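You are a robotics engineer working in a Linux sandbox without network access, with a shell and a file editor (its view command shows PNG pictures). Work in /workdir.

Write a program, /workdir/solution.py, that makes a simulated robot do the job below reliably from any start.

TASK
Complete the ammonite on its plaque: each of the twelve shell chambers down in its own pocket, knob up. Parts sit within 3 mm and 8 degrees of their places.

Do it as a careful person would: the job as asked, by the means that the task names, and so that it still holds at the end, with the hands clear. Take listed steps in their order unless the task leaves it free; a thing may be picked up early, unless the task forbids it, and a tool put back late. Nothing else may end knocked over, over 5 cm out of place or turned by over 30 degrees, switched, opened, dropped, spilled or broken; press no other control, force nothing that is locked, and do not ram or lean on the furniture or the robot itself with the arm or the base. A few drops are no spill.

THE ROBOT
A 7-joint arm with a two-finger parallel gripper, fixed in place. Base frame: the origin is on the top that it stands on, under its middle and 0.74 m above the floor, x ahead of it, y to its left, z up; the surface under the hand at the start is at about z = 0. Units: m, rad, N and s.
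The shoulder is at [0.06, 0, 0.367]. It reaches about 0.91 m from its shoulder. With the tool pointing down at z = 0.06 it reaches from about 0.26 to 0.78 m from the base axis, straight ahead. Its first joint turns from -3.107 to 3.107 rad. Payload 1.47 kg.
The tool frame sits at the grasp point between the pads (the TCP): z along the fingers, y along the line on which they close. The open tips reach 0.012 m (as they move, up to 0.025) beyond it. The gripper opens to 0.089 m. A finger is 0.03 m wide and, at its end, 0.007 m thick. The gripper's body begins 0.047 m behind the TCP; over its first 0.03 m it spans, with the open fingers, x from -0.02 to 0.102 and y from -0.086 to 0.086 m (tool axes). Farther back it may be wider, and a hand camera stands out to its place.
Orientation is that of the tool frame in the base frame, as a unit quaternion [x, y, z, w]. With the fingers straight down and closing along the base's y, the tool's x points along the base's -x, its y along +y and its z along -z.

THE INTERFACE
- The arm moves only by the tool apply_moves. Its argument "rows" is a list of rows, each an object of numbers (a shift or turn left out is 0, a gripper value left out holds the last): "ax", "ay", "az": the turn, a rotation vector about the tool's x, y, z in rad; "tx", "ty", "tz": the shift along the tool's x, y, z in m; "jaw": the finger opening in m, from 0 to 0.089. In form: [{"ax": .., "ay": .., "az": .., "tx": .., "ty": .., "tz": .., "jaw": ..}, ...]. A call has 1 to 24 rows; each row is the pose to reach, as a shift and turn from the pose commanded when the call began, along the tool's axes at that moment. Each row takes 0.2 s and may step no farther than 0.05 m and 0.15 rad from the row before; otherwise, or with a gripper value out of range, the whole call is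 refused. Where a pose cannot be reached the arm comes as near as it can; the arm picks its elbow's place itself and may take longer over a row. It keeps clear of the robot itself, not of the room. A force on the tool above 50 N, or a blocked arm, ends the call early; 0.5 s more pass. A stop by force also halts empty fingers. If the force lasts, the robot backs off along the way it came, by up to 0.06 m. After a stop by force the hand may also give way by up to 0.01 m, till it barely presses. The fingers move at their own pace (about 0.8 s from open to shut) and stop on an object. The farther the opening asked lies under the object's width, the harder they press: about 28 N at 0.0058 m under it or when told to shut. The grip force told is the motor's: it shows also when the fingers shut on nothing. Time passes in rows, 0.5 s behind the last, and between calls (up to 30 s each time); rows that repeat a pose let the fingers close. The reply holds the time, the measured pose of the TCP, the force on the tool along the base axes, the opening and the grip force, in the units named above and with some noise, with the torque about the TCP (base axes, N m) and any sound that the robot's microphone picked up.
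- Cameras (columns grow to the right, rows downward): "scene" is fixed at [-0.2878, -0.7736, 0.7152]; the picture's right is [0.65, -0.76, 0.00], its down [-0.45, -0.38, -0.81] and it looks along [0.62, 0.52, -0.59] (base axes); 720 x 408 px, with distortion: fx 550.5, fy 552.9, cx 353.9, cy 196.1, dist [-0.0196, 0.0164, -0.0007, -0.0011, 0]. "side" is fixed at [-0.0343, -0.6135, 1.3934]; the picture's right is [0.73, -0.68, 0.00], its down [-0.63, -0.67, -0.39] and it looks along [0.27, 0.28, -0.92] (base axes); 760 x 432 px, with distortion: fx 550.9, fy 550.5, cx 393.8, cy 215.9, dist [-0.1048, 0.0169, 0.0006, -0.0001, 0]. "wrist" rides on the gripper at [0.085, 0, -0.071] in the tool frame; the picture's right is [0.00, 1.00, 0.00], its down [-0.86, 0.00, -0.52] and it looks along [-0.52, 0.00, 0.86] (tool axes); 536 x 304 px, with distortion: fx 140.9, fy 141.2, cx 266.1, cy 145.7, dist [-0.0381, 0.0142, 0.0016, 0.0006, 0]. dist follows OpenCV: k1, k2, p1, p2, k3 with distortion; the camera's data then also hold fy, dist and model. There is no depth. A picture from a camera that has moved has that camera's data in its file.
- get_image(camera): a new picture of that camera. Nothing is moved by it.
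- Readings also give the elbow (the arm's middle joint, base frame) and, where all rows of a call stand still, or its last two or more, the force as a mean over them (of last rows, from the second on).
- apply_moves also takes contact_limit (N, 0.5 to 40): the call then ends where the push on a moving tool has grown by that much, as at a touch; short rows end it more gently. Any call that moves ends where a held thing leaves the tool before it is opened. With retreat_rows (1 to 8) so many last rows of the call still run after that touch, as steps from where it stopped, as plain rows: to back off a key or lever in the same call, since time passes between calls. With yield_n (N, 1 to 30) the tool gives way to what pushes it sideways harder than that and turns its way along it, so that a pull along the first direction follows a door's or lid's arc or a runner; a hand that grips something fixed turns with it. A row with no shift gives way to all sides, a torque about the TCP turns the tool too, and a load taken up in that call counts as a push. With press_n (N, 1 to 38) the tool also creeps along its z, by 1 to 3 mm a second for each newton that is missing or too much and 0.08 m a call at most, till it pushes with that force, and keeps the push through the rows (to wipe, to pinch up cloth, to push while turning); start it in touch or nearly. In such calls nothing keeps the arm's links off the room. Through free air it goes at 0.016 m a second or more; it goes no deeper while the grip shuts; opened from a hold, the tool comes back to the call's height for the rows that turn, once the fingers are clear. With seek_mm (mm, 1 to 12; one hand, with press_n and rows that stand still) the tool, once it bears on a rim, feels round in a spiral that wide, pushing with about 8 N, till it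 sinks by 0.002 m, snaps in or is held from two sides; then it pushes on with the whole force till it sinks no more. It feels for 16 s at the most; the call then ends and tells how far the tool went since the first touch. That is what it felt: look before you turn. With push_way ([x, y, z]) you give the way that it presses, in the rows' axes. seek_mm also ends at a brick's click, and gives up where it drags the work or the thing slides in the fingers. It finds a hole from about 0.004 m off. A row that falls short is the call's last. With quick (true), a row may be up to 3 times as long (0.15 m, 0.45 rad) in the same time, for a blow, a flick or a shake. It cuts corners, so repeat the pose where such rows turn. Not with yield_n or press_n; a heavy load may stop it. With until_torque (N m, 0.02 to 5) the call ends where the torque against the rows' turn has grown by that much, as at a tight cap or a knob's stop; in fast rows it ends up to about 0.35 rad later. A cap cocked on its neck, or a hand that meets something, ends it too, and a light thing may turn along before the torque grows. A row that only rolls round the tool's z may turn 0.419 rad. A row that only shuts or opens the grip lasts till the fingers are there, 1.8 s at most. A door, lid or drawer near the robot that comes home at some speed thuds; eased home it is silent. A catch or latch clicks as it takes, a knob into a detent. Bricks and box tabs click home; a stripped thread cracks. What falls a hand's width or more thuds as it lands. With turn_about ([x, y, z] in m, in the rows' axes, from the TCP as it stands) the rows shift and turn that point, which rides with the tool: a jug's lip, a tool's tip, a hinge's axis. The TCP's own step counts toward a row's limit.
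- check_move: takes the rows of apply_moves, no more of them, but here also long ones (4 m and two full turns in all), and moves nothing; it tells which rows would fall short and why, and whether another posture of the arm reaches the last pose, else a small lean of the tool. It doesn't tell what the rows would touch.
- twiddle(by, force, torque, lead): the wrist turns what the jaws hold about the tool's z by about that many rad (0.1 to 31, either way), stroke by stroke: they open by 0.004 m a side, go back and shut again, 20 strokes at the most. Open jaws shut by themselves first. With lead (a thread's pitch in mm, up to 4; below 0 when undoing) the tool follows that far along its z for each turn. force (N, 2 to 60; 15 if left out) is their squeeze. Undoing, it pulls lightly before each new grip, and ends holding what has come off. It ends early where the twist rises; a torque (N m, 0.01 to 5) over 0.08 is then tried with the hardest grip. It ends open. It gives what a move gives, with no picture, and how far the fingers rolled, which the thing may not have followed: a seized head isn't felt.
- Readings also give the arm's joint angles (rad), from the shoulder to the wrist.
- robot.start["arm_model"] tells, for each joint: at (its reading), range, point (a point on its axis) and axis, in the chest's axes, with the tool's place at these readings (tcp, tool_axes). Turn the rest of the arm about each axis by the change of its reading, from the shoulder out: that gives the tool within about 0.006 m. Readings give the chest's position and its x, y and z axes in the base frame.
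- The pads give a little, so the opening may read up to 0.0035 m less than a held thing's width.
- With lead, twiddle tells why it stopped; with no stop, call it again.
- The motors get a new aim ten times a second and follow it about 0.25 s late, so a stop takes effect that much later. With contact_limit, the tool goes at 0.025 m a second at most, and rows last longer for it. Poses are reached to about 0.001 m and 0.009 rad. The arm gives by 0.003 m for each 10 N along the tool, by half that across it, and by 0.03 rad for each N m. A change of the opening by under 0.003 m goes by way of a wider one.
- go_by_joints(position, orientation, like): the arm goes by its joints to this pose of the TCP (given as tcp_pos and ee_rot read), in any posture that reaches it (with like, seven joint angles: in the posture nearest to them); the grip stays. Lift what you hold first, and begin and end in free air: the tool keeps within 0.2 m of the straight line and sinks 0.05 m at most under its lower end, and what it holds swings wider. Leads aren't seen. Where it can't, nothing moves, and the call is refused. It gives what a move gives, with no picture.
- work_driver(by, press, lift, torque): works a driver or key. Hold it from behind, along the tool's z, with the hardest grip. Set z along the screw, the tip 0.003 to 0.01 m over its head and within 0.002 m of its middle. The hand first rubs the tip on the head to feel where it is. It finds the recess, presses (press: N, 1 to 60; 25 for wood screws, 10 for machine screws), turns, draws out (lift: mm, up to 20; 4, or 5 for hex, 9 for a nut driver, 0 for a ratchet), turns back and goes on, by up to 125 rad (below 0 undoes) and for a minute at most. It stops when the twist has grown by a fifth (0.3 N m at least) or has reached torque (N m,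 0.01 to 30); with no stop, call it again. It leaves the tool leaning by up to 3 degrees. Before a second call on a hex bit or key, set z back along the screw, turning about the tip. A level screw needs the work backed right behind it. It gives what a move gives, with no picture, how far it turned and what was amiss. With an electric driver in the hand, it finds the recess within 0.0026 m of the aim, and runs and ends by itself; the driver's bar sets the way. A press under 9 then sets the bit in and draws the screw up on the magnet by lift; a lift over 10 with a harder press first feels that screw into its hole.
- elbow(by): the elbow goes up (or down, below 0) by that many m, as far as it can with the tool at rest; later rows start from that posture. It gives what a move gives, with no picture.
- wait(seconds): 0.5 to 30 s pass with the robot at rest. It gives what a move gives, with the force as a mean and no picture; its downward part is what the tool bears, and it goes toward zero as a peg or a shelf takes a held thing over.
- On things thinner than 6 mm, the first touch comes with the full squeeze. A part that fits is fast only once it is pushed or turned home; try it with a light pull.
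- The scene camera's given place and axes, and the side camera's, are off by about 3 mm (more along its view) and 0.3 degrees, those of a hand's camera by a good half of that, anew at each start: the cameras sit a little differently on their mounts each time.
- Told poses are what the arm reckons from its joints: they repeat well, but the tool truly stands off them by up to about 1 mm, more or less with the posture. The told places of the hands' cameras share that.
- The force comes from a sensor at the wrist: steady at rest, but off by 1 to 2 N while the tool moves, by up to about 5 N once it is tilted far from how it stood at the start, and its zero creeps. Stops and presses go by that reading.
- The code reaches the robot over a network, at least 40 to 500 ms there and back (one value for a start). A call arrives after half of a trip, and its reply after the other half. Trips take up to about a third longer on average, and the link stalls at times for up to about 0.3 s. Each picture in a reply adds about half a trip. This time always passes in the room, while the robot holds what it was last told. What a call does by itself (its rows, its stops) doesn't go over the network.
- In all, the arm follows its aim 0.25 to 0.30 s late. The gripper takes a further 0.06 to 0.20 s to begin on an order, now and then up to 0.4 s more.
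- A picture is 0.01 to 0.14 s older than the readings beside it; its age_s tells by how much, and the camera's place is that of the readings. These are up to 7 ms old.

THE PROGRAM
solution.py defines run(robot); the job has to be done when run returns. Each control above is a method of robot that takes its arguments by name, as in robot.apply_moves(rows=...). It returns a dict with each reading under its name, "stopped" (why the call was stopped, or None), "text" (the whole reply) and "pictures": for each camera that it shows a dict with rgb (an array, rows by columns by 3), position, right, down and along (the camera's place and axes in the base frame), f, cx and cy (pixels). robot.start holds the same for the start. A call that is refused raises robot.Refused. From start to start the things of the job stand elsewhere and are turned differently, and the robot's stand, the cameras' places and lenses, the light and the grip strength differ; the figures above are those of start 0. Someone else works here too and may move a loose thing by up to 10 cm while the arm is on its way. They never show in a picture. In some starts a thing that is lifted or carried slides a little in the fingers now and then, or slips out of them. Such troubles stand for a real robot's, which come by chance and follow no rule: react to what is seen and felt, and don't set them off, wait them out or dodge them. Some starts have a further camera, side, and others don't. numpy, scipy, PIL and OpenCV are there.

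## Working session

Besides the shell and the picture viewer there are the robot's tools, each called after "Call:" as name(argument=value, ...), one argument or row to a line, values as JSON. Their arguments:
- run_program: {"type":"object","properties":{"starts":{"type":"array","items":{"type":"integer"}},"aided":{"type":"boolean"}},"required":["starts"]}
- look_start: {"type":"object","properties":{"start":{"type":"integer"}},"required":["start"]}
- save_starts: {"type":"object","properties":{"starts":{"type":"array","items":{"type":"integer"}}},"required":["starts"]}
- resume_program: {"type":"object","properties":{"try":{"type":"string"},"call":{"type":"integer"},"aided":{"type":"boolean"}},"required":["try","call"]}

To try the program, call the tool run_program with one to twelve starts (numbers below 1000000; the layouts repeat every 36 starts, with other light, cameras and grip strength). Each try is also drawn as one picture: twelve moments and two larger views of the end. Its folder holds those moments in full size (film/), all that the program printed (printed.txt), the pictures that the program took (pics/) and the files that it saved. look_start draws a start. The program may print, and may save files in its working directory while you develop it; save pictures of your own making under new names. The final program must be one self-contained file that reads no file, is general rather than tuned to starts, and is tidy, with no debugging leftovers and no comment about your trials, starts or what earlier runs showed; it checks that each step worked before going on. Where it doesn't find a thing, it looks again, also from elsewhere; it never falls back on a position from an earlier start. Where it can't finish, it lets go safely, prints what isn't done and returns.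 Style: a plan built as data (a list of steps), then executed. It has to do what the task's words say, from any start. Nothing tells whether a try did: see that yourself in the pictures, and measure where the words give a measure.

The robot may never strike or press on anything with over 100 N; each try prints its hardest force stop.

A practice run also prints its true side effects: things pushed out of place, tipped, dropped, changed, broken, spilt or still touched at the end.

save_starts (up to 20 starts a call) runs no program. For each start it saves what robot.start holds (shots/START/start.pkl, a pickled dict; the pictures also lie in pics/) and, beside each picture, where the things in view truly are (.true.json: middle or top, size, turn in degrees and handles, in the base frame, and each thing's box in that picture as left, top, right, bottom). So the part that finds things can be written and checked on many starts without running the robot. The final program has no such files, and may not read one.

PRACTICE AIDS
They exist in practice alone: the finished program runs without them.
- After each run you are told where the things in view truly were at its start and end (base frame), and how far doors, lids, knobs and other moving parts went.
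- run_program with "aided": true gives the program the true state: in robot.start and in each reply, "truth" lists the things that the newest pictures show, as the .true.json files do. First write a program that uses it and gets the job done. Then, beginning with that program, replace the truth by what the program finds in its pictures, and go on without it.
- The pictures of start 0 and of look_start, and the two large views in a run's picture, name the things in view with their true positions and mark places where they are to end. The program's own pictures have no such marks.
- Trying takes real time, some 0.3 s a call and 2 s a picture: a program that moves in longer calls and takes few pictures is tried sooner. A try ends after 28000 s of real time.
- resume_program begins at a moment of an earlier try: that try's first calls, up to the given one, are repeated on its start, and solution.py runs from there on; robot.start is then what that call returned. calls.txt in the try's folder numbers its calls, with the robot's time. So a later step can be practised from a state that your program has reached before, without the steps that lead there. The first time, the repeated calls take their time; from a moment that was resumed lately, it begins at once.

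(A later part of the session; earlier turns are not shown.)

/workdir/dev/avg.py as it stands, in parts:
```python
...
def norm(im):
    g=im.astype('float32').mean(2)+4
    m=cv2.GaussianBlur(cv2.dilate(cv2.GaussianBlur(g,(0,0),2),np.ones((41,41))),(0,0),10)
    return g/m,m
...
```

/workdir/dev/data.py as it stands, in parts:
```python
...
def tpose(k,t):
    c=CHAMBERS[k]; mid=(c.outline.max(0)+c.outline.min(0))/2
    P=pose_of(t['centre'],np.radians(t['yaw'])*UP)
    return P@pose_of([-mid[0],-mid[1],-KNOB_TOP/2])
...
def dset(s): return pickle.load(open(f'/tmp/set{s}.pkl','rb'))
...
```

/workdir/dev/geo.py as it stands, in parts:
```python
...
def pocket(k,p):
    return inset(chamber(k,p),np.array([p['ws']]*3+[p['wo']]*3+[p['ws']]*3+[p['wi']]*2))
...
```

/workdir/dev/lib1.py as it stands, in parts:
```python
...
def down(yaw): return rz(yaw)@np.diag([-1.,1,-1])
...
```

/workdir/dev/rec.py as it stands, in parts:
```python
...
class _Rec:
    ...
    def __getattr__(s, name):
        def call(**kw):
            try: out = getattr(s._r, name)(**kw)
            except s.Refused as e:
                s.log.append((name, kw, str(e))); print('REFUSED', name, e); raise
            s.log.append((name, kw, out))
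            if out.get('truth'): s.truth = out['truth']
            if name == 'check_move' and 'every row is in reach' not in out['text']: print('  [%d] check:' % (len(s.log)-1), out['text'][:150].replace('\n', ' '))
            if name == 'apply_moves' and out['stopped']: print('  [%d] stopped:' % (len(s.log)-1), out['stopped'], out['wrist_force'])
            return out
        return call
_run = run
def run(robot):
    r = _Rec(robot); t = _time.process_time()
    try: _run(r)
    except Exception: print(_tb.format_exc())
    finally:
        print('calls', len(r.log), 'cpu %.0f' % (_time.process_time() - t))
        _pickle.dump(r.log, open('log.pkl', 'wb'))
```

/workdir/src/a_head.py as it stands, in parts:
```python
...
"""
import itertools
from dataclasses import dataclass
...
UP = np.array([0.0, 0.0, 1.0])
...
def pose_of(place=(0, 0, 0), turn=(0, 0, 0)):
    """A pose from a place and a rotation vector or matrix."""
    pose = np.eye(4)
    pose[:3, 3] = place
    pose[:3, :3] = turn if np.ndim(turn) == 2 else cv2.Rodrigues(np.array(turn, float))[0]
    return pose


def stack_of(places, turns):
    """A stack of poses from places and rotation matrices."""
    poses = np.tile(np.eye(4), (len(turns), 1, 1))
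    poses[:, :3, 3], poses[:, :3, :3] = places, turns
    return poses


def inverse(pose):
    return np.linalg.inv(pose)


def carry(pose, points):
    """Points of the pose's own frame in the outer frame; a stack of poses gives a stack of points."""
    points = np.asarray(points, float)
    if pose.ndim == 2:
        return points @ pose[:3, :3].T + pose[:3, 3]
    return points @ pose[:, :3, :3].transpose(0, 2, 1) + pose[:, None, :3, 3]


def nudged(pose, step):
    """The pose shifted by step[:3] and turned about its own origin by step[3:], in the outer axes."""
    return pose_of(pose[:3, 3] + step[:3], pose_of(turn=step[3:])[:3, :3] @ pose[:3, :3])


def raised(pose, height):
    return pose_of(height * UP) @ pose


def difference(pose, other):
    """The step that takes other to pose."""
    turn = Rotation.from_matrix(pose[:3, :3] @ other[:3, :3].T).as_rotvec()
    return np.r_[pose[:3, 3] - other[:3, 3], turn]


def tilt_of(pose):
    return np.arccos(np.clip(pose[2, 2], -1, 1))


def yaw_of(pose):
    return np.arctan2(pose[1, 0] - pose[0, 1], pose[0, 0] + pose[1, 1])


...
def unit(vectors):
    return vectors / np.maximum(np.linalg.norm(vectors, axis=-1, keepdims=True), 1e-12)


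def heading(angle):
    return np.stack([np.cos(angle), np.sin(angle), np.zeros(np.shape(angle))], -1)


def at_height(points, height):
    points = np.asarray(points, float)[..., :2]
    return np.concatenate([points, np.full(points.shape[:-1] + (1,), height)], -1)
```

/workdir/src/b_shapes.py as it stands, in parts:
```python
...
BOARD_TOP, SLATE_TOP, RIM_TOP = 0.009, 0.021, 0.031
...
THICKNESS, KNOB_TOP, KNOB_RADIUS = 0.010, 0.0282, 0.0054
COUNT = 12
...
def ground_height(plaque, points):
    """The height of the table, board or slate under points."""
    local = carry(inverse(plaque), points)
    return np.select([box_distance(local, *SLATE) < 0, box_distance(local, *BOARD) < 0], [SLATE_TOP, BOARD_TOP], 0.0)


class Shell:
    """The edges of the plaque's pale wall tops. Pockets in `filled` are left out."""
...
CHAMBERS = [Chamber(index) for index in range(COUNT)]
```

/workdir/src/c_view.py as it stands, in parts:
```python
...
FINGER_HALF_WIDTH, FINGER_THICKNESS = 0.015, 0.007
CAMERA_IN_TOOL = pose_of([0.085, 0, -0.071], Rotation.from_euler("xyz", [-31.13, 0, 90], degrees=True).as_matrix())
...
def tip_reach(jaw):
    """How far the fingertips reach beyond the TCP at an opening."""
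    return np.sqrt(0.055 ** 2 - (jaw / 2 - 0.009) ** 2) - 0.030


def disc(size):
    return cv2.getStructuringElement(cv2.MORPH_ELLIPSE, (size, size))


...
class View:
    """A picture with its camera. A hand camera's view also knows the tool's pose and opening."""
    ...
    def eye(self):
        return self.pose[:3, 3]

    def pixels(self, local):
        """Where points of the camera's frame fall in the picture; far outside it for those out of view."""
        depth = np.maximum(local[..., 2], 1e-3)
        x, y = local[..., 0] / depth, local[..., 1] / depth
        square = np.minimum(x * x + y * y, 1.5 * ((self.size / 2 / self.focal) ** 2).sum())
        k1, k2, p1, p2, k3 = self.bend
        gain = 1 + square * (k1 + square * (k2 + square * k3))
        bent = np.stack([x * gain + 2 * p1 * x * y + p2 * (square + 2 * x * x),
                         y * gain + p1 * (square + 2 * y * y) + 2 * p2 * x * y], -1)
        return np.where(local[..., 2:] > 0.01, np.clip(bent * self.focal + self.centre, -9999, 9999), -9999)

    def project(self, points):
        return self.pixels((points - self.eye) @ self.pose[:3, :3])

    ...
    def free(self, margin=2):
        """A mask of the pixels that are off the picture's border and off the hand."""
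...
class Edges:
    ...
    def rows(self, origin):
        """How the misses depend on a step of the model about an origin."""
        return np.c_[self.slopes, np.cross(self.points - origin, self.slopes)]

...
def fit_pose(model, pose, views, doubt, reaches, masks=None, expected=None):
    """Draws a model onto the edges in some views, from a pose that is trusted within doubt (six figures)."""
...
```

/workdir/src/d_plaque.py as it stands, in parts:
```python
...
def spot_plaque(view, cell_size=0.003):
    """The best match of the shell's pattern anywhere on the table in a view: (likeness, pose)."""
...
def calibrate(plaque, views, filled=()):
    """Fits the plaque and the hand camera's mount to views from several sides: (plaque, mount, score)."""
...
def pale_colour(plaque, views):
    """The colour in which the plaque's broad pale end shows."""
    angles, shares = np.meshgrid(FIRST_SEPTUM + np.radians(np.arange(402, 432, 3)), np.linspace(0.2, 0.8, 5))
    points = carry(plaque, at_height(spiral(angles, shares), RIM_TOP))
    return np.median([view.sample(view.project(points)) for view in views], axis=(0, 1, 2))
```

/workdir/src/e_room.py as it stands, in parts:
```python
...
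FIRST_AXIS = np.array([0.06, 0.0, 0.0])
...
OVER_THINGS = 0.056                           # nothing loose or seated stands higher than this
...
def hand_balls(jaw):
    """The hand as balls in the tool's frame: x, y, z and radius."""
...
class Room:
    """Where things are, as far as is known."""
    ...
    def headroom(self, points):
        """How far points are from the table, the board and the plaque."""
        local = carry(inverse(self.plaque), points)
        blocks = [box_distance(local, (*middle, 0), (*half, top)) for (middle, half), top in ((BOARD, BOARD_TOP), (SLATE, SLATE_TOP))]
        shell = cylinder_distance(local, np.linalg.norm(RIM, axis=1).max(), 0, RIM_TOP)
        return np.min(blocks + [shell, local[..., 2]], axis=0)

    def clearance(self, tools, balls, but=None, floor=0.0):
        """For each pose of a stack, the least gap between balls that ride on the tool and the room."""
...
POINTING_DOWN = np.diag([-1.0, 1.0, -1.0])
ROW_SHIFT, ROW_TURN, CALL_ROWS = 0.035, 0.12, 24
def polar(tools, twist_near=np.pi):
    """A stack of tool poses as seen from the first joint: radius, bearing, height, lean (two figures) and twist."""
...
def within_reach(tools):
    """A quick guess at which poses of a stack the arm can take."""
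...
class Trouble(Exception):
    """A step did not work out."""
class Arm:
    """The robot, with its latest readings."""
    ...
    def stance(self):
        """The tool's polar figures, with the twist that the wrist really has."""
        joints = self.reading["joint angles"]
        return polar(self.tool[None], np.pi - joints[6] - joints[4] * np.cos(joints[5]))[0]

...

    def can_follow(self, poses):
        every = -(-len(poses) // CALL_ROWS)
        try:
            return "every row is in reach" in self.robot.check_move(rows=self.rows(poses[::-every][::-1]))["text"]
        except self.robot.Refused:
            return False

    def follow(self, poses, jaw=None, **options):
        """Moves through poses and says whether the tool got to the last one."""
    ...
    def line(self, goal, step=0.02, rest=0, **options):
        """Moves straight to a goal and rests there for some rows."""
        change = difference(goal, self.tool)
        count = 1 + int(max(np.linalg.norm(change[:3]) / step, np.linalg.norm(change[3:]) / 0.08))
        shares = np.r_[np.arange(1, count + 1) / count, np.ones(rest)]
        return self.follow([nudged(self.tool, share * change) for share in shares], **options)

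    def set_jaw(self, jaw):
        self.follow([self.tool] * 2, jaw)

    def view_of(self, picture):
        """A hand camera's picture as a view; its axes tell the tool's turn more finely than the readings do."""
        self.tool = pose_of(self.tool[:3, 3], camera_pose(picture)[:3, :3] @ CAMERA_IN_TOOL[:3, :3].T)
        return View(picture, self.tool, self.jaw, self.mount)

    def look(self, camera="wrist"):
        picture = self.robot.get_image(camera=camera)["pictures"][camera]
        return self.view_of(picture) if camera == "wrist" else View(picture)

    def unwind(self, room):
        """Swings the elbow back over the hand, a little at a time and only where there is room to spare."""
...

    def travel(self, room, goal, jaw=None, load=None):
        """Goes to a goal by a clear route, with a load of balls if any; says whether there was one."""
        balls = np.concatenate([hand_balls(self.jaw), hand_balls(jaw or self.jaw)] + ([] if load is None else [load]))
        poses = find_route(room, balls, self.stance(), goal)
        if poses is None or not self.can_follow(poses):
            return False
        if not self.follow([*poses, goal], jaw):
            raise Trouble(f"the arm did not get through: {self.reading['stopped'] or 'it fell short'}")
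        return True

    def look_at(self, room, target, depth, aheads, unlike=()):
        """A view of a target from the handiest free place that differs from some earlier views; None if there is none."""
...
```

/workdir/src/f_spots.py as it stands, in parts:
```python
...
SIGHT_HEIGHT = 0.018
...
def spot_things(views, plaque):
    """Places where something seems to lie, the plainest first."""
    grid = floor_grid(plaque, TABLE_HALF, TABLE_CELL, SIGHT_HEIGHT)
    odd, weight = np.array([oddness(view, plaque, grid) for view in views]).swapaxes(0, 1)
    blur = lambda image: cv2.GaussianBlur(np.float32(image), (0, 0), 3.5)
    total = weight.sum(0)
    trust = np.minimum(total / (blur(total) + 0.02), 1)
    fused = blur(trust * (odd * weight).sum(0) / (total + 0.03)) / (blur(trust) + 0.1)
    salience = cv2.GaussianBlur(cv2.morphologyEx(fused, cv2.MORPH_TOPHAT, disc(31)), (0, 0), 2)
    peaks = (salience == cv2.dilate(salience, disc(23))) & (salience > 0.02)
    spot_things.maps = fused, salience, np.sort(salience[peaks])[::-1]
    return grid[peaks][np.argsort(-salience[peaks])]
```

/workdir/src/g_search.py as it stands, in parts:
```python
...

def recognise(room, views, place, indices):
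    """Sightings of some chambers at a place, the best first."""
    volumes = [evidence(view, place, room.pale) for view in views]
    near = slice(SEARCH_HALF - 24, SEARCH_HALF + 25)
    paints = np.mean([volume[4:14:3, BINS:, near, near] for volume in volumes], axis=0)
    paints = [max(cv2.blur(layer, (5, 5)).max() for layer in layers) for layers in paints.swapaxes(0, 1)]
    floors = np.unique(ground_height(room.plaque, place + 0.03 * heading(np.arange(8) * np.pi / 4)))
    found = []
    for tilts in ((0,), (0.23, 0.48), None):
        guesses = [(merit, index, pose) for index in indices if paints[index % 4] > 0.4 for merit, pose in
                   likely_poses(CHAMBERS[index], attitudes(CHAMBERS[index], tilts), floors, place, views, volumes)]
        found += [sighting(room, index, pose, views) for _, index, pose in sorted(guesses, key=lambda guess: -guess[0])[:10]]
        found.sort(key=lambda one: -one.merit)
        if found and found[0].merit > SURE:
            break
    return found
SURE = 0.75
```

```bash
cd /workdir; python - <<'E'
s=open('src/g_search.py').read()
s=s.replace('''        if found and found[0].merit > SURE:
            break
    return found
SURE = 0.75
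''','''        if beyond_doubt(found) and found[0].merit > 0.7:
            break
    return found
''')
s=s.replace('''def recognise(''','''def beyond_doubt(found):
    """Whether the best of some sightings is good and well ahead of all that would be handled differently."""
    if not found:
        return False
    best = found[0]
    axes = slice(0, 3) if tilt_of(best.fit.pose) < 0.1 else slice(2, 3)
    rivals = [one.merit for one in found if one.index != best.index
              or np.abs(one.fit.pose - best.fit.pose)[:3, axes].max() > 0.25
              or np.linalg.norm((one.fit.pose - best.fit.pose)[:3, 3]) > 0.005]
    return best.merit > max(rivals + [0.45]) + 0.1


def resting(room, index, pose):
    """A fitted pose, corrected so that the chamber rests on what lies under it; and whether it lies flat."""
    ground = ground_height(room.plaque, pose[:3, 3])
    if tilt_of(pose) < 0.1 and abs(pose[2, 3] - ground) < 0.004 and ground < SLATE_TOP:
        middle = carry(pose, [0, 0, THICKNESS])
        return pose_of(at_height(middle, ground), yaw_of(pose) * UP), True
    return raised(pose, np.clip(-room.headroom(carry(pose, CHAMBERS[index].skin)).min(), -0.001, 0.002)), False


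def recognise(''')
open('src/g_search.py','w').write(s)
s=open('src/f_spots.py').read()
i=s.index('    spot_things.maps')
s=s[:i]+'''    places = grid[peaks][np.argsort(-salience[peaks])]
    for _ in range(3):
        for place in places:
            pull = salience ** 2 * (np.linalg.norm(grid - place, axis=-1) < 0.03)
            place[:] = np.tensordot(pull, grid, 2) / pull.sum()
    return places
'''
s=s.replace("(salience > 0.02)","(salience > 0.035)")
open('src/f_spots.py','w').write(s)
E
cat > src/h_grips.py <<'E'


# ---------------------------------------------------------------- choosing how to hold a chamber

READY, LOOSENED = 0.03, 0.018                 # openings on the way to a knob and after letting it go
TIP = tip_reach(2 * KNOB_RADIUS)
KNOB_MIDDLE = np.array([0, 0, (THICKNESS + KNOB_TOP) / 2])
SLANTS = np.radians([0, 15, -15, 30, -30, 45, 60, *range(75, 116, 5), *range(-115, -74, 5)])
STEEPEST = 1.08                               # the most that the hand can lean near the table


def tool_turns(spins, slants):
    """Turns of a tool that points down, spun about the vertical and slanted so that the camera's side rises."""
    return (Rotation.from_rotvec(np.outer(spins, UP)).as_matrix() @ POINTING_DOWN
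            @ Rotation.from_rotvec(np.outer(slants, [0, 1, 0])).as_matrix())


def slant_of(held):
    return np.arctan2(held[..., 0, 2], -held[..., 2, 2])


def load_of(chamber, held):
    """A held chamber as balls in the tool's frame."""
    return np.c_[carry(held, chamber.corners), np.zeros(len(chamber.corners))]


def backed_off(tools, balls):
    """A stack of tool poses, drawn back along the fingers till some balls clear all things."""
    lowest = (carry(tools, balls[:, :3])[..., 2] - balls[:, 3]).min(1)
    distance = np.maximum(OVER_THINGS + 0.004 - lowest, 0.03) / -tools[:, 2, 2]
    return stack_of(tools[:, :3, 3] - distance[:, None] * tools[:, :3, 2], tools[:, :3, :3])


def knob_grips(room, index):
    """The ways to take a loose chamber by its knob: a stack of its poses in the tool's frame, and the cost of each."""
    chamber, pose = CHAMBERS[index], room.loose[index]
    options = np.array(list(itertools.product(np.radians(np.arange(0, 360, 10)), SLANTS, np.arange(-8, 9) * 0.002)))
    options = options[(pose[:3, :3] @ tool_turns(*options.T[:2]))[:, 2, 2] < -0.62]
    spins, slants, offsets = options.T
    turns = tool_turns(spins, slants)

    # The fingers go in till they nearly touch the chamber's face or the ground.
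    extent = chamber.outline @ heading(spins)[:, :2].T
    face = np.linspace(extent.min(0), extent.max(0), 60).T[..., None] * heading(spins)[:, None]
    face = (face + THICKNESS * UP - KNOB_MIDDLE) @ turns
    under = np.abs(face[..., 0] + offsets[:, None]) < FINGER_HALF_WIDTH + 0.002
    depths = np.where(under, TIP + 0.002 - face[..., 2], TIP - 0.012).max(1)
    tools = pose @ stack_of(KNOB_MIDDLE - np.einsum("nij,nj->ni", turns, np.c_[offsets, 0 * depths, depths]), turns)
    lack = np.maximum(0.002 - room.headroom(carry(tools, hand_balls(READY)[:, :3])).min(1), 0)
    tools[:, :3, 3] += (lack / tools[:, 2, 2])[:, None] * tools[:, :3, 2]

    helds = inverse(tools) @ pose
    axis = carry(helds, np.outer(np.arange(THICKNESS, KNOB_TOP, 0.001), UP))
    length = 0.001 * ((np.abs(axis[..., 0]) < FINGER_HALF_WIDTH - 0.0015) & (axis[..., 2] < TIP - 0.0015)).sum(1)
    good = (length > 0.0055) & within_reach(tools)
    tools, helds, length, offsets, slants = (part[good] for part in (tools, helds, length, offsets, slants))
    if not len(tools):
        return helds, length
    hovers = backed_off(tools, hand_balls(READY))
    gap = np.min([room.clearance(poses, hand_balls(READY), but=index) for poses in (tools, (tools + hovers) / 2, hovers)], axis=0)
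    lean = np.arccos(np.clip(-tools[:, 2, 2], -1, 1))
    costs = (150 * np.maximum(0.014 - length, 0) + 1.5 * lean + 0.5 * np.abs(np.sin(slants)) * (np.abs(slants) < 1)
             + 40 * np.abs(offsets - 0.008) * (slants == 0) + 3 * (slants < -1) + awkwardness(tools, gap))
    good = (gap > 0.0005) & within_reach(hovers)
    return helds[good], costs[good]


def awkwardness(tools, gaps):
    """A cost for tool poses with little room about them or with the wrist near its end."""
    return 150 * np.maximum(0.006 - gaps, 0) + np.maximum(np.abs(polar(tools)[:, 5] - np.pi) - 2.2, 0)


def pocket_costs(room, index, helds):
    """What each way to hold a chamber costs at its pocket; infinite where it won't do."""
    tools = room.seat(index) @ inverse(helds)
    gaps = room.clearance(tools, hand_balls(LOOSENED), but=index)
    good = (gaps > 0.001) & within_reach(tools) & within_reach(raised(tools, 0.04)) & (np.abs(slant_of(helds)) < 0.3)
    rims = carry(helds, at_height(CHAMBERS[index].rim, THICKNESS))
    shown = ((rims[..., 0] > FINGER_HALF_WIDTH) | (np.abs(rims[..., 1]) > 0.016)).mean(1)
    return np.where(good, awkwardness(tools, gaps) + 2 * (1 - shown), np.inf)


def resting_places(room, index, held):
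    """Tool poses that set a held chamber down on a free part of the board, as upright as can be; the handiest first."""
    chamber, slant = CHAMBERS[index], slant_of(held)
    spots = carry(room.plaque, at_height(list(itertools.product((-0.32, -0.26, -0.2, 0.2, 0.26, 0.32), np.linspace(-0.09, 0.11, 5))), 0))
    room_about = np.min([np.full(len(spots), 0.05)] + [
        np.linalg.norm((spots - pose[:3, 3])[:, :2], axis=1) - CHAMBERS[other].radius - chamber.radius
        for other, pose in room.loose.items() if other != index], axis=0)
    spot, spin = np.array(list(itertools.product(np.flatnonzero(room_about > 0.008), range(0, 360, 15)))).reshape(-1, 2).T
    lean = min(slant, STEEPEST) if slant > -1 else slant + tilt_of(room.loose[index])
    tools = stack_of(spots[spot], tool_turns(np.radians(spin), np.full(len(spot), lean)))
    corners = carry(tools @ held, chamber.corners)
    tools[:, :2, 3] -= corners[..., :2].mean(1) - spots[spot, :2]
    tools[:, 2, 3] += BOARD_TOP - corners[..., 2].min(1)
    gaps = room.clearance(tools, hand_balls(READY), but=index)
    radius = np.linalg.norm(spots[spot] - FIRST_AXIS, axis=1)
    good = (gaps > 0.0005) & within_reach(tools) & within_reach(raised(tools, 0.05)) & (radius > 0.26)
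    costs = awkwardness(tools, gaps) + 30 * (0.05 - room_about[spot]) + 3 * np.abs(radius - 0.42) + np.abs(polar(tools)[:, 3])
    return tools[good][np.argsort(costs[good])]


def varied(poses, count):
    """The numbers of up to count poses of a stack, in its order, leaving out those much like an earlier one."""
    numbers = []
    for number, pose in enumerate(poses):
        unlike = np.abs(poses[numbers] - pose).reshape(-1, 16).max(1, initial=0) > 0.22
        unlike |= np.linalg.norm(poses[numbers, :3, 3] - pose[:3, 3], axis=-1) > 0.08
        if unlike.all():
            numbers.append(number)
        if len(numbers) == count:
            break
    return numbers


def centred(held):
    """A chamber's pose in the tool's frame, once the pads have brought its knob between them."""
    axis = held[:3, 2]
    turn = pose_of(turn=np.cross(axis, unit(axis * [1, 0, 1])))[:3, :3] @ held[:3, :3]
    return pose_of(carry(held, KNOB_MIDDLE) * [1, 0, 1] - turn @ KNOB_MIDDLE, turn)
E
cat > src/i_job.py <<'E'


# ---------------------------------------------------------------- the job

STATIONS = ((-0.11, 0.13), (-0.33, 0.13), (-0.33, -0.14), (-0.11, -0.17), (0.11, -0.17), (0.33, -0.15), (0.33, 0.13), (0.11, 0.13))
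FLAT_DOUBT = [0.003, 0.003, 0.0002, 0.003, 0.003, 0.15]


def trace(*words): pass


class Job:
    def __init__(self, robot):
        self.robot, self.arm, self.room = robot, Arm(robot), None
        self.surveys = []

    # ------------------------------------------------------------ finding things

    def find_plaque(self):
        pictures = self.robot.start["pictures"]
        views = [self.arm.view_of(picture) if camera == "wrist" else View(picture) for camera, picture in pictures.items()]
        likeness, plaque = max(map(spot_plaque, views), key=lambda match: match[0])
        if likeness < 0.4:
            raise Trouble("the plaque is not in sight")
        self.room = Room(plaque)
        self.arm.unwind(self.room)
        self.measure_plaque()

    def measure_plaque(self):
        arm, room, views = self.arm, self.room, []
        for _ in range(5):
            view = arm.look_at(room, at_height(room.plaque[:3, 3], RIM_TOP), 0.15, (0.085,), views)
            if view is None:
                break
            views.append(view)
            if len(views) >= 3:
                plaque, mount, score = calibrate(spot_plaque(view)[1], views, room.seated)
                trace('plaque', score, plaque[:3, 3] * 1000, difference(mount, CAMERA_IN_TOOL) * 1000)
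                if score > 0.65:
                    room.plaque, arm.mount, room.pale = plaque, mount, pale_colour(plaque, views)
                    return
        raise Trouble("the plaque's pockets do not show clearly")

    def inspect(self, place):
        """Looks closely at a place, from more sides while in doubt; notes what lies there and returns its index."""
        room, views, found = self.room, [], []
        for ahead in (0.025, 0.08, 0.05, 0.03, 0.08):
            view = self.arm.look_at(room, at_height(place, SIGHT_HEIGHT + ground_height(room.plaque, place) / 2), 0.132, (ahead,), views)
            views += [view] if view else []
            if view and len(views) > 1:
                found = recognise(room, views[-4:], place, set(range(COUNT)) - room.seated)
                trace(' inspect', place[:2], len(views), [(one.index, round(one.merit, 2), round(np.degrees(tilt_of(one.fit.pose)))) for one in found[:3]])
                if not found or found[0].merit < 0.25 + 0.04 * len(views) or beyond_doubt(found):
                    break
        if not found or found[0].merit < 0.45:
            return None
        room.loose[found[0].index] = resting(room, found[0].index, found[0].fit.pose)[0]
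        return found[0].index

    def search(self, wanted, near=None):
        """Looks for some chambers, first about a place if one is given, then all over the table from ever new sides."""
        room = self.room
        stations = carry(room.plaque, at_height(STATIONS, SIGHT_HEIGHT))
        for targets in ([] if near is None else [[at_height(near, SIGHT_HEIGHT)] * 3]) + [stations] * 2:
            views = []
            for target in targets:
                earlier = [view for other, view in self.surveys if np.allclose(other, target)][-2:]
                view = self.arm.look_at(room, target, 0.22, (0.07,), earlier)
                if view:
                    views.append(view)
                    self.surveys.append((target, view))
            places = spot_things(views, room.plaque) if views else []
            places = [place for place in places if len(targets) == len(stations) or np.linalg.norm(place - targets[0]) < 0.17]
            misses = 0
            while places and misses < 6 and not wanted <= set(room.loose):
                plainest = places[:max(len(wanted - set(room.loose)) - 3, 1)]
                place = places.pop(int(np.argmin([np.linalg.norm(place - self.arm.tool[:3, 3]) for place in plainest])))
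                if all(np.linalg.norm((place - pose[:3, 3])[:2]) > CHAMBERS[index].radius + 0.005 for index, pose in room.loose.items()):
                    misses += self.inspect(place) is None
            if wanted <= set(room.loose):
                return
        raise Trouble(f"chambers {sorted(index + 1 for index in wanted - set(room.loose))} are not to be found")

    def find_chambers(self):
        self.search(set(range(COUNT)))

    def find_again(self, index, near):
        self.room.loose.pop(index, None)
        if self.inspect(at_height(near, SIGHT_HEIGHT)) != index:
            self.search({index}, near)

    # ------------------------------------------------------------ handling a chamber

    def approach(self, index):
        """Brings the open hand over a loose chamber: its planned pose in the hand, and whether that suits its pocket."""
        arm, room, pose = self.arm, self.room, self.room.loose[index]
        arm.unwind(room)
        helds, costs = knob_grips(room, index)
        costs = costs + 0.1 * np.abs(polar(pose @ inverse(helds))[:, 5] - arm.stance()[5])
        at_pocket = pocket_costs(room, index, helds) if resting(room, index, pose)[1] else np.full(len(helds), np.inf)
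        order = np.argsort(costs + np.minimum(at_pocket, 8))
        for number in order[varied(helds[order], 40)]:
            grip = pose @ inverse(helds[number])
            if at_pocket[number] < np.inf or len(resting_places(room, index, helds[number])):
                if arm.travel(room, backed_off(grip[None], hand_balls(READY))[0], READY, then=[grip]):
                    trace(' grip', index, 'slant %.0f' % np.degrees(slant_of(helds[number])), helds[number][:3, 3] * 1000, 'cost %.2f %.2f' % (costs[number], at_pocket[number]), arm.stance(), np.array(arm.reading['joint angles']))
                    return helds[number], at_pocket[number] < np.inf
        raise Trouble("the hand cannot get at its knob")

    def take(self, index, held):
        """Grips and lifts a chamber from just over it; its pose in the hand, or None if the hand comes up empty."""
        arm, room, chamber = self.arm, self.room, CHAMBERS[index]
        pose, flat = resting(room, index, room.loose[index])
        view = arm.look()
        fit = fit_pose(chamber, pose, [view], FLAT_DOUBT if flat else [0.001] * 3 + [0.03] * 3, (4, 3, 2, 2, 1.5, 1.5))
        trace(' before grip', fit.scores, fit.counts, difference(fit.pose, pose) * 1000)
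        if fit.score < 0.33 or np.linalg.norm(difference(fit.pose, pose)[:3]) > 0.005:
            return None
        grip = pose_of((fit.pose @ inverse(held))[:3, 3], arm.tool[:3, :3]) if flat else fit.pose @ inverse(held)
        hover = arm.tool
        arm.line(grip @ pose_of([0, 0, -0.022]))
        if arm.line(grip, step=0.003, contact_limit=4):
            arm.settle(grip)
            held = centred(inverse(arm.tool) @ fit.pose)
            arm.set_jaw(0)
            trace(' gripped', arm.jaw, arm.reading['grip_force'], arm.reading['wrist_force'], difference(arm.tool, grip) * 1000)
            if self.holding():
                arm.line(backed_off(arm.tool[None], load_of(chamber, held))[0], step=0.012, rest=1)
            if self.holding():
                return held
            arm.set_jaw(READY)
        arm.line(hover)
        return None

    def holding(self):
        return 0.005 < self.arm.jaw < 0.0135

    def let_go(self):
        arm = self.arm
        arm.set_jaw(LOOSENED)
        lowest = carry(arm.tool, hand_balls(LOOSENED)[:, :3])[:, 2].min()
        arm.line(raised(arm.tool, max(OVER_THINGS + 0.012 - lowest, 0.01)), step=0.01, rest=1)

    def put_aside(self, index, held):
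        """Sets a held chamber down on the board, upright if the grip allows."""
        arm, room, load = self.arm, self.room, load_of(CHAMBERS[index], held)
        places = resting_places(room, index, held)
        for tool in places[varied(places, 30)]:
            if arm.travel(room, raised(tool, OVER_THINGS + 0.005 - BOARD_TOP), load=load, then=[tool]):
                trace(' aside', arm.stance(), np.array(arm.reading['joint angles']))
                break
        else:
            tool = room.loose[index] @ inverse(held)
        arm.line(raised(tool, 0.01))
        arm.line(raised(tool, -0.004), step=0.001, contact_limit=2.5)
        trace(' down', difference(arm.tool, tool) * 1000, arm.reading['wrist_force'])
        room.loose[index] = arm.tool @ held
        self.let_go()

    def pose_in_hand(self, index, held, views):
        """Fits a held chamber to views; a poor match is tried again as if the chamber had slid."""
        views = [view.from_tool() for view in views]
        doubt = [0.0005, 0.0004, 0.0003, 0.005, 0.01, 0.05]
        return fit_pose(CHAMBERS[index], held, views, doubt, (3, 2, 2, 1.5, 1.5, 1.5))

    def pocket_in(self, view, index, held):
        """The chamber's seat as one view shows it."""
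        mask = view.free().copy()
        for other, pose in [(index, view.tool @ held)] + [(other, self.room.seat(other)) for other in self.room.seated]:
            outline = cv2.convexHull(view.project(carry(pose, CHAMBERS[other].corners)).astype(np.int32))
            cv2.fillConvexPoly(mask, outline, 0)
        fit = fit_pose(Shell(self.room.seated), self.room.plaque, [view], [0.002, 0.002, 0.001, 0.003, 0.003, 0.005],
                       (4, 3, 2, 1.5, 1.5), [cv2.erode(mask, disc(3))])
        seat = fit.pose @ CHAMBERS[index].seat
        trace(' pocket', fit.scores, fit.counts, difference(seat, self.room.seat(index)) * 1000)
        return seat

    def insert(self, index, held):
        """Carries a held chamber to its pocket and feels it in; says whether it went down."""
        arm, room = self.arm, self.room
        views = [arm.look()]
        fit = self.pose_in_hand(index, held, views)
        trace(' in hand', fit.scores, fit.counts, difference(fit.pose, held) * 1000)
        tool = room.seat(index) @ inverse(fit.pose)
        if not arm.travel(room, raised(tool, OVER_THINGS + 0.004 - SLATE_TOP), load=load_of(CHAMBERS[index], held), then=[tool]):
            return False
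        views.append(arm.look())
        fit = self.pose_in_hand(index, held, views)
        trace(' in hand', fit.scores, fit.counts, difference(fit.pose, held) * 1000, np.sqrt(np.diag(fit.spread)) * 1000)
        seat = self.pocket_in(views[-1], index, fit.pose)
        for x, y, yaw in ((0, 0, 0), (1, 0, 0), (-1, 0, 0), (0, 1, 0), (0, -1, 0), (0, 0, 1), (0, 0, -1)):
            shift = np.r_[0.0006 * (x * tool[:3, 0] + y * tool[:3, 1]), 0, 0, yaw * 0.0006 / CHAMBERS[index].radius]
            tool = nudged(seat, shift) @ inverse(fit.pose)
            arm.line(raised(tool, THICKNESS + 0.002), step=0.012, rest=1)
            arm.settle(raised(tool, THICKNESS + 0.002))
            rest = np.array(arm.reading['wrist_force'])
            arm.line(raised(tool, THICKNESS - 0.0015), step=0.0007, rest=2, contact_limit=4)
            push = np.array(arm.reading['wrist_force']) - rest
            trace(' probe', (x, y, yaw), difference(arm.tool, tool) * 1000, push)
            if push[2] < 1.5 and not arm.reading['stopped']:
                arm.line(raised(tool, -0.0015), step=0.001, contact_limit=4)
                trace(' bottom', difference(arm.tool, tool) * 1000, np.array(arm.reading['wrist_force']) - rest)
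                if difference(arm.tool, tool)[2] < 0.002:
                    return True
        arm.line(raised(tool, OVER_THINGS + 0.004 - SLATE_TOP))
        return False

    def set_chamber(self, index):
        arm, room = self.arm, self.room
        for _ in range(8):
            if index not in room.loose:
                self.search({index})
            held, direct = self.approach(index)
            held = self.take(index, held)
            if held is not None and direct and self.insert(index, held):
                self.let_go()
                room.loose.pop(index)
                room.seated.add(index)
                fit = fit_pose(CHAMBERS[index], room.seat(index), [arm.look()], [0.001] * 3 + [0.03] * 3, (3, 2, 1.5, 1.5))
                trace(' seated', fit.scores, difference(fit.pose, room.seat(index)) * 1000)
                return
            if held is not None:
                self.put_aside(index, held)
            self.find_again(index, room.loose[index][:3, 3])
        raise Trouble("it would not go in")


def run(robot):
    job = Job(robot)
    job.find_plaque()
    job.find_chambers()
    for index in range(COUNT):
        job.set_chamber(index)
E
python - <<'E'
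s=open('/workdir/src/e_room.py').read()
s=s.replace('''    def set_jaw(self, jaw):''','''    def settle(self, goal):
        """Takes out the last of the error in a pose."""
        for _ in range(3):
            miss = difference(goal, self.tool)
            trace('   settle', miss * 1000)
            if np.linalg.norm(miss[:3]) < 0.0002 and np.linalg.norm(miss[3:]) < 0.004:
                return
            self.follow([goal] * 2)

    def set_jaw(self, jaw):''')
s=s.replace('''jaw=None, load=None):
        """Goes to a goal by a clear route, with a load of balls if any; says whether there was one."""''','''jaw=None, load=None, then=()):
        """Goes to a goal by a clear route, if there is one from which some further poses are in reach; says whether."""''')
s=s.replace("not self.can_follow(poses):","not self.can_follow(poses, then):")
s=s.replace('''    def can_follow(self, poses):
        every = -(-len(poses) // CALL_ROWS)
        try:
            return "every row is in reach" in self.robot.check_move(rows=self.rows(poses[::-every][::-1]))["text"]''','''    def can_follow(self, poses, then=()):
        every = -(-len(poses) // (CALL_ROWS - len(then)))
        try:
            return "every row is in reach" in self.robot.check_move(rows=self.rows([*poses[::-every][::-1], *then]))["text"]''')
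open('/workdir/src/e_room.py','w').write(s)
s=open('/workdir/src/c_view.py').read()
s=s.replace('''    def pixels(self, local):''','''    def from_tool(self):
        """The same view, in the tool's frame."""
        other = copy.copy(self)
        other.tool, other.pose = np.eye(4), inverse(self.tool) @ self.pose
        return other

    def pixels(self, local):''')
open('/workdir/src/c_view.py','w').write(s)
s=open('/workdir/src/a_head.py').read()
s=s.replace("import itertools","import copy\nimport itertools")
open('/workdir/src/a_head.py','w').write(s)
s=open('/workdir/dev/rec.py').read()
s=s.replace("_run = run\n","_run = run\n_T = []\ndef trace(*w): _T.append('[%d] ' % (len(_R.log) - 1) + ' '.join(map(str, w)).replace('np.float64', ''))\n")
s=s.replace("    r = _Rec(robot); t","    global _R\n    _R = r = _Rec(robot); t")
s=s.replace("print('  [%d] check:' % (len(s.log)-1), ","trace('  check:', ").replace("print('  [%d] stopped:' % (len(s.log)-1), ","trace('  stopped:', ")
s=s.replace("        _pickle.dump(r.log","        open('trace.txt', 'w').write('\\n'.join(_T) + '\\n')\n        _pickle.dump(r.log")
open('/workdir/dev/rec.py','w').write(s)
E
dev/mk.sh dev/rec.py; cd dev; python - <<'E'
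from data import *
d=dset(3); room=Room(d['plaque'])
for k,t in d['truth'].items():
    if t['tilt']==0: room.loose[k]=tpose(k,t)
for k in room.loose:
    t=time.time(); h,c=knob_grips(room,k); p=pocket_costs(room,k,h); o=np.argsort(c+np.minimum(p,8)); v=varied(h[o],40); b=o[0]
    print(k,len(h),np.degrees(slant_of(h[b])).round(),h[b][:3,3]*1000,c[b].round(2),p[b].round(2),len(v),len(resting_places(room,k,h[b])),'%.1fs'%(time.time()-t))
E
```

```text
1 1470 0.0 [12.   -0.   36.88] 0.16 1.62 40 281 1.0s
4 381 -15.0 [16.94  0.   37.13] 0.52 1.85 17 260 0.4s
6 1938 0.0 [ 8.    0.   36.88] 0.0 1.09 40 345 0.9s
7 1812 0.0 [ 8.    0.   36.88] 0.0 1.03 40 303 0.8s
8 226 -15.0 [-3.06  0.   42.58] 1.27 1.37 15 215 0.2s
9 1470 0.0 [ 8.    0.   36.88] 0.0 0.96 40 239 0.6s
10 1966 0.0 [ 8.    0.   36.88] 0.0 0.94 40 282 0.8s
```

```bash
cd /workdir; ls; wc -l src/*; cat dev/mk.sh; cat dev/rec.py
```

```text
dev
pics
runs
shots
solution.py
src
start0
view
   86 src/a_head.py
  155 src/b_shapes.py
  202 src/c_view.py
   58 src/d_plaque.py
  260 src/e_room.py
   54 src/f_spots.py
  149 src/g_search.py
  120 src/h_grips.py
  233 src/i_job.py
 1317 total
#!/bin/bash
# builds dev/core.py from src; with an argument, appends that file and writes solution.py
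cd /workdir; cat src/*.py > dev/core.py
if [ -n "$1" ]; then if [ "$1" = final ]; then cp dev/core.py solution.py; else cat dev/core.py "$@" > solution.py; fi; fi


import pickle as _pickle, traceback as _tb, time as _time
np.set_printoptions(linewidth=200, suppress=True, precision=2)
class _Rec:
    def __init__(s, r):
        s._r = r; s.start = r.start; s.Refused = r.Refused; s.log = [('start', {}, r.start)]; s.truth = r.start.get('truth')
    def __getattr__(s, name):
        def call(**kw):
            try: out = getattr(s._r, name)(**kw)
            except s.Refused as e:
                s.log.append((name, kw, str(e))); print('REFUSED', name, e); raise
            s.log.append((name, kw, out))
            if out.get('truth'): s.truth = out['truth']
            if name == 'check_move' and 'every row is in reach' not in out['text']: trace('  check:', out['text'][:150].replace('\n', ' '))
            if name == 'apply_moves' and out['stopped']: trace('  stopped:', out['stopped'], out['wrist_force'])
            return out
        return call
_run = run
_T = []
def trace(*w): _T.append('[%d] ' % (len(_R.log) - 1) + ' '.join(map(str, w)).replace('np.float64', ''))
def run(robot):
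    global _R
    _R = r = _Rec(robot); t = _time.process_time()
    try: _run(r)
    except Exception: print(_tb.format_exc())
    finally:
        print('calls', len(r.log), 'cpu %.0f' % (_time.process_time() - t))
        open('trace.txt', 'w').write('\n'.join(_T) + '\n')
        _pickle.dump(r.log, open('log.pkl', 'wb'))
```

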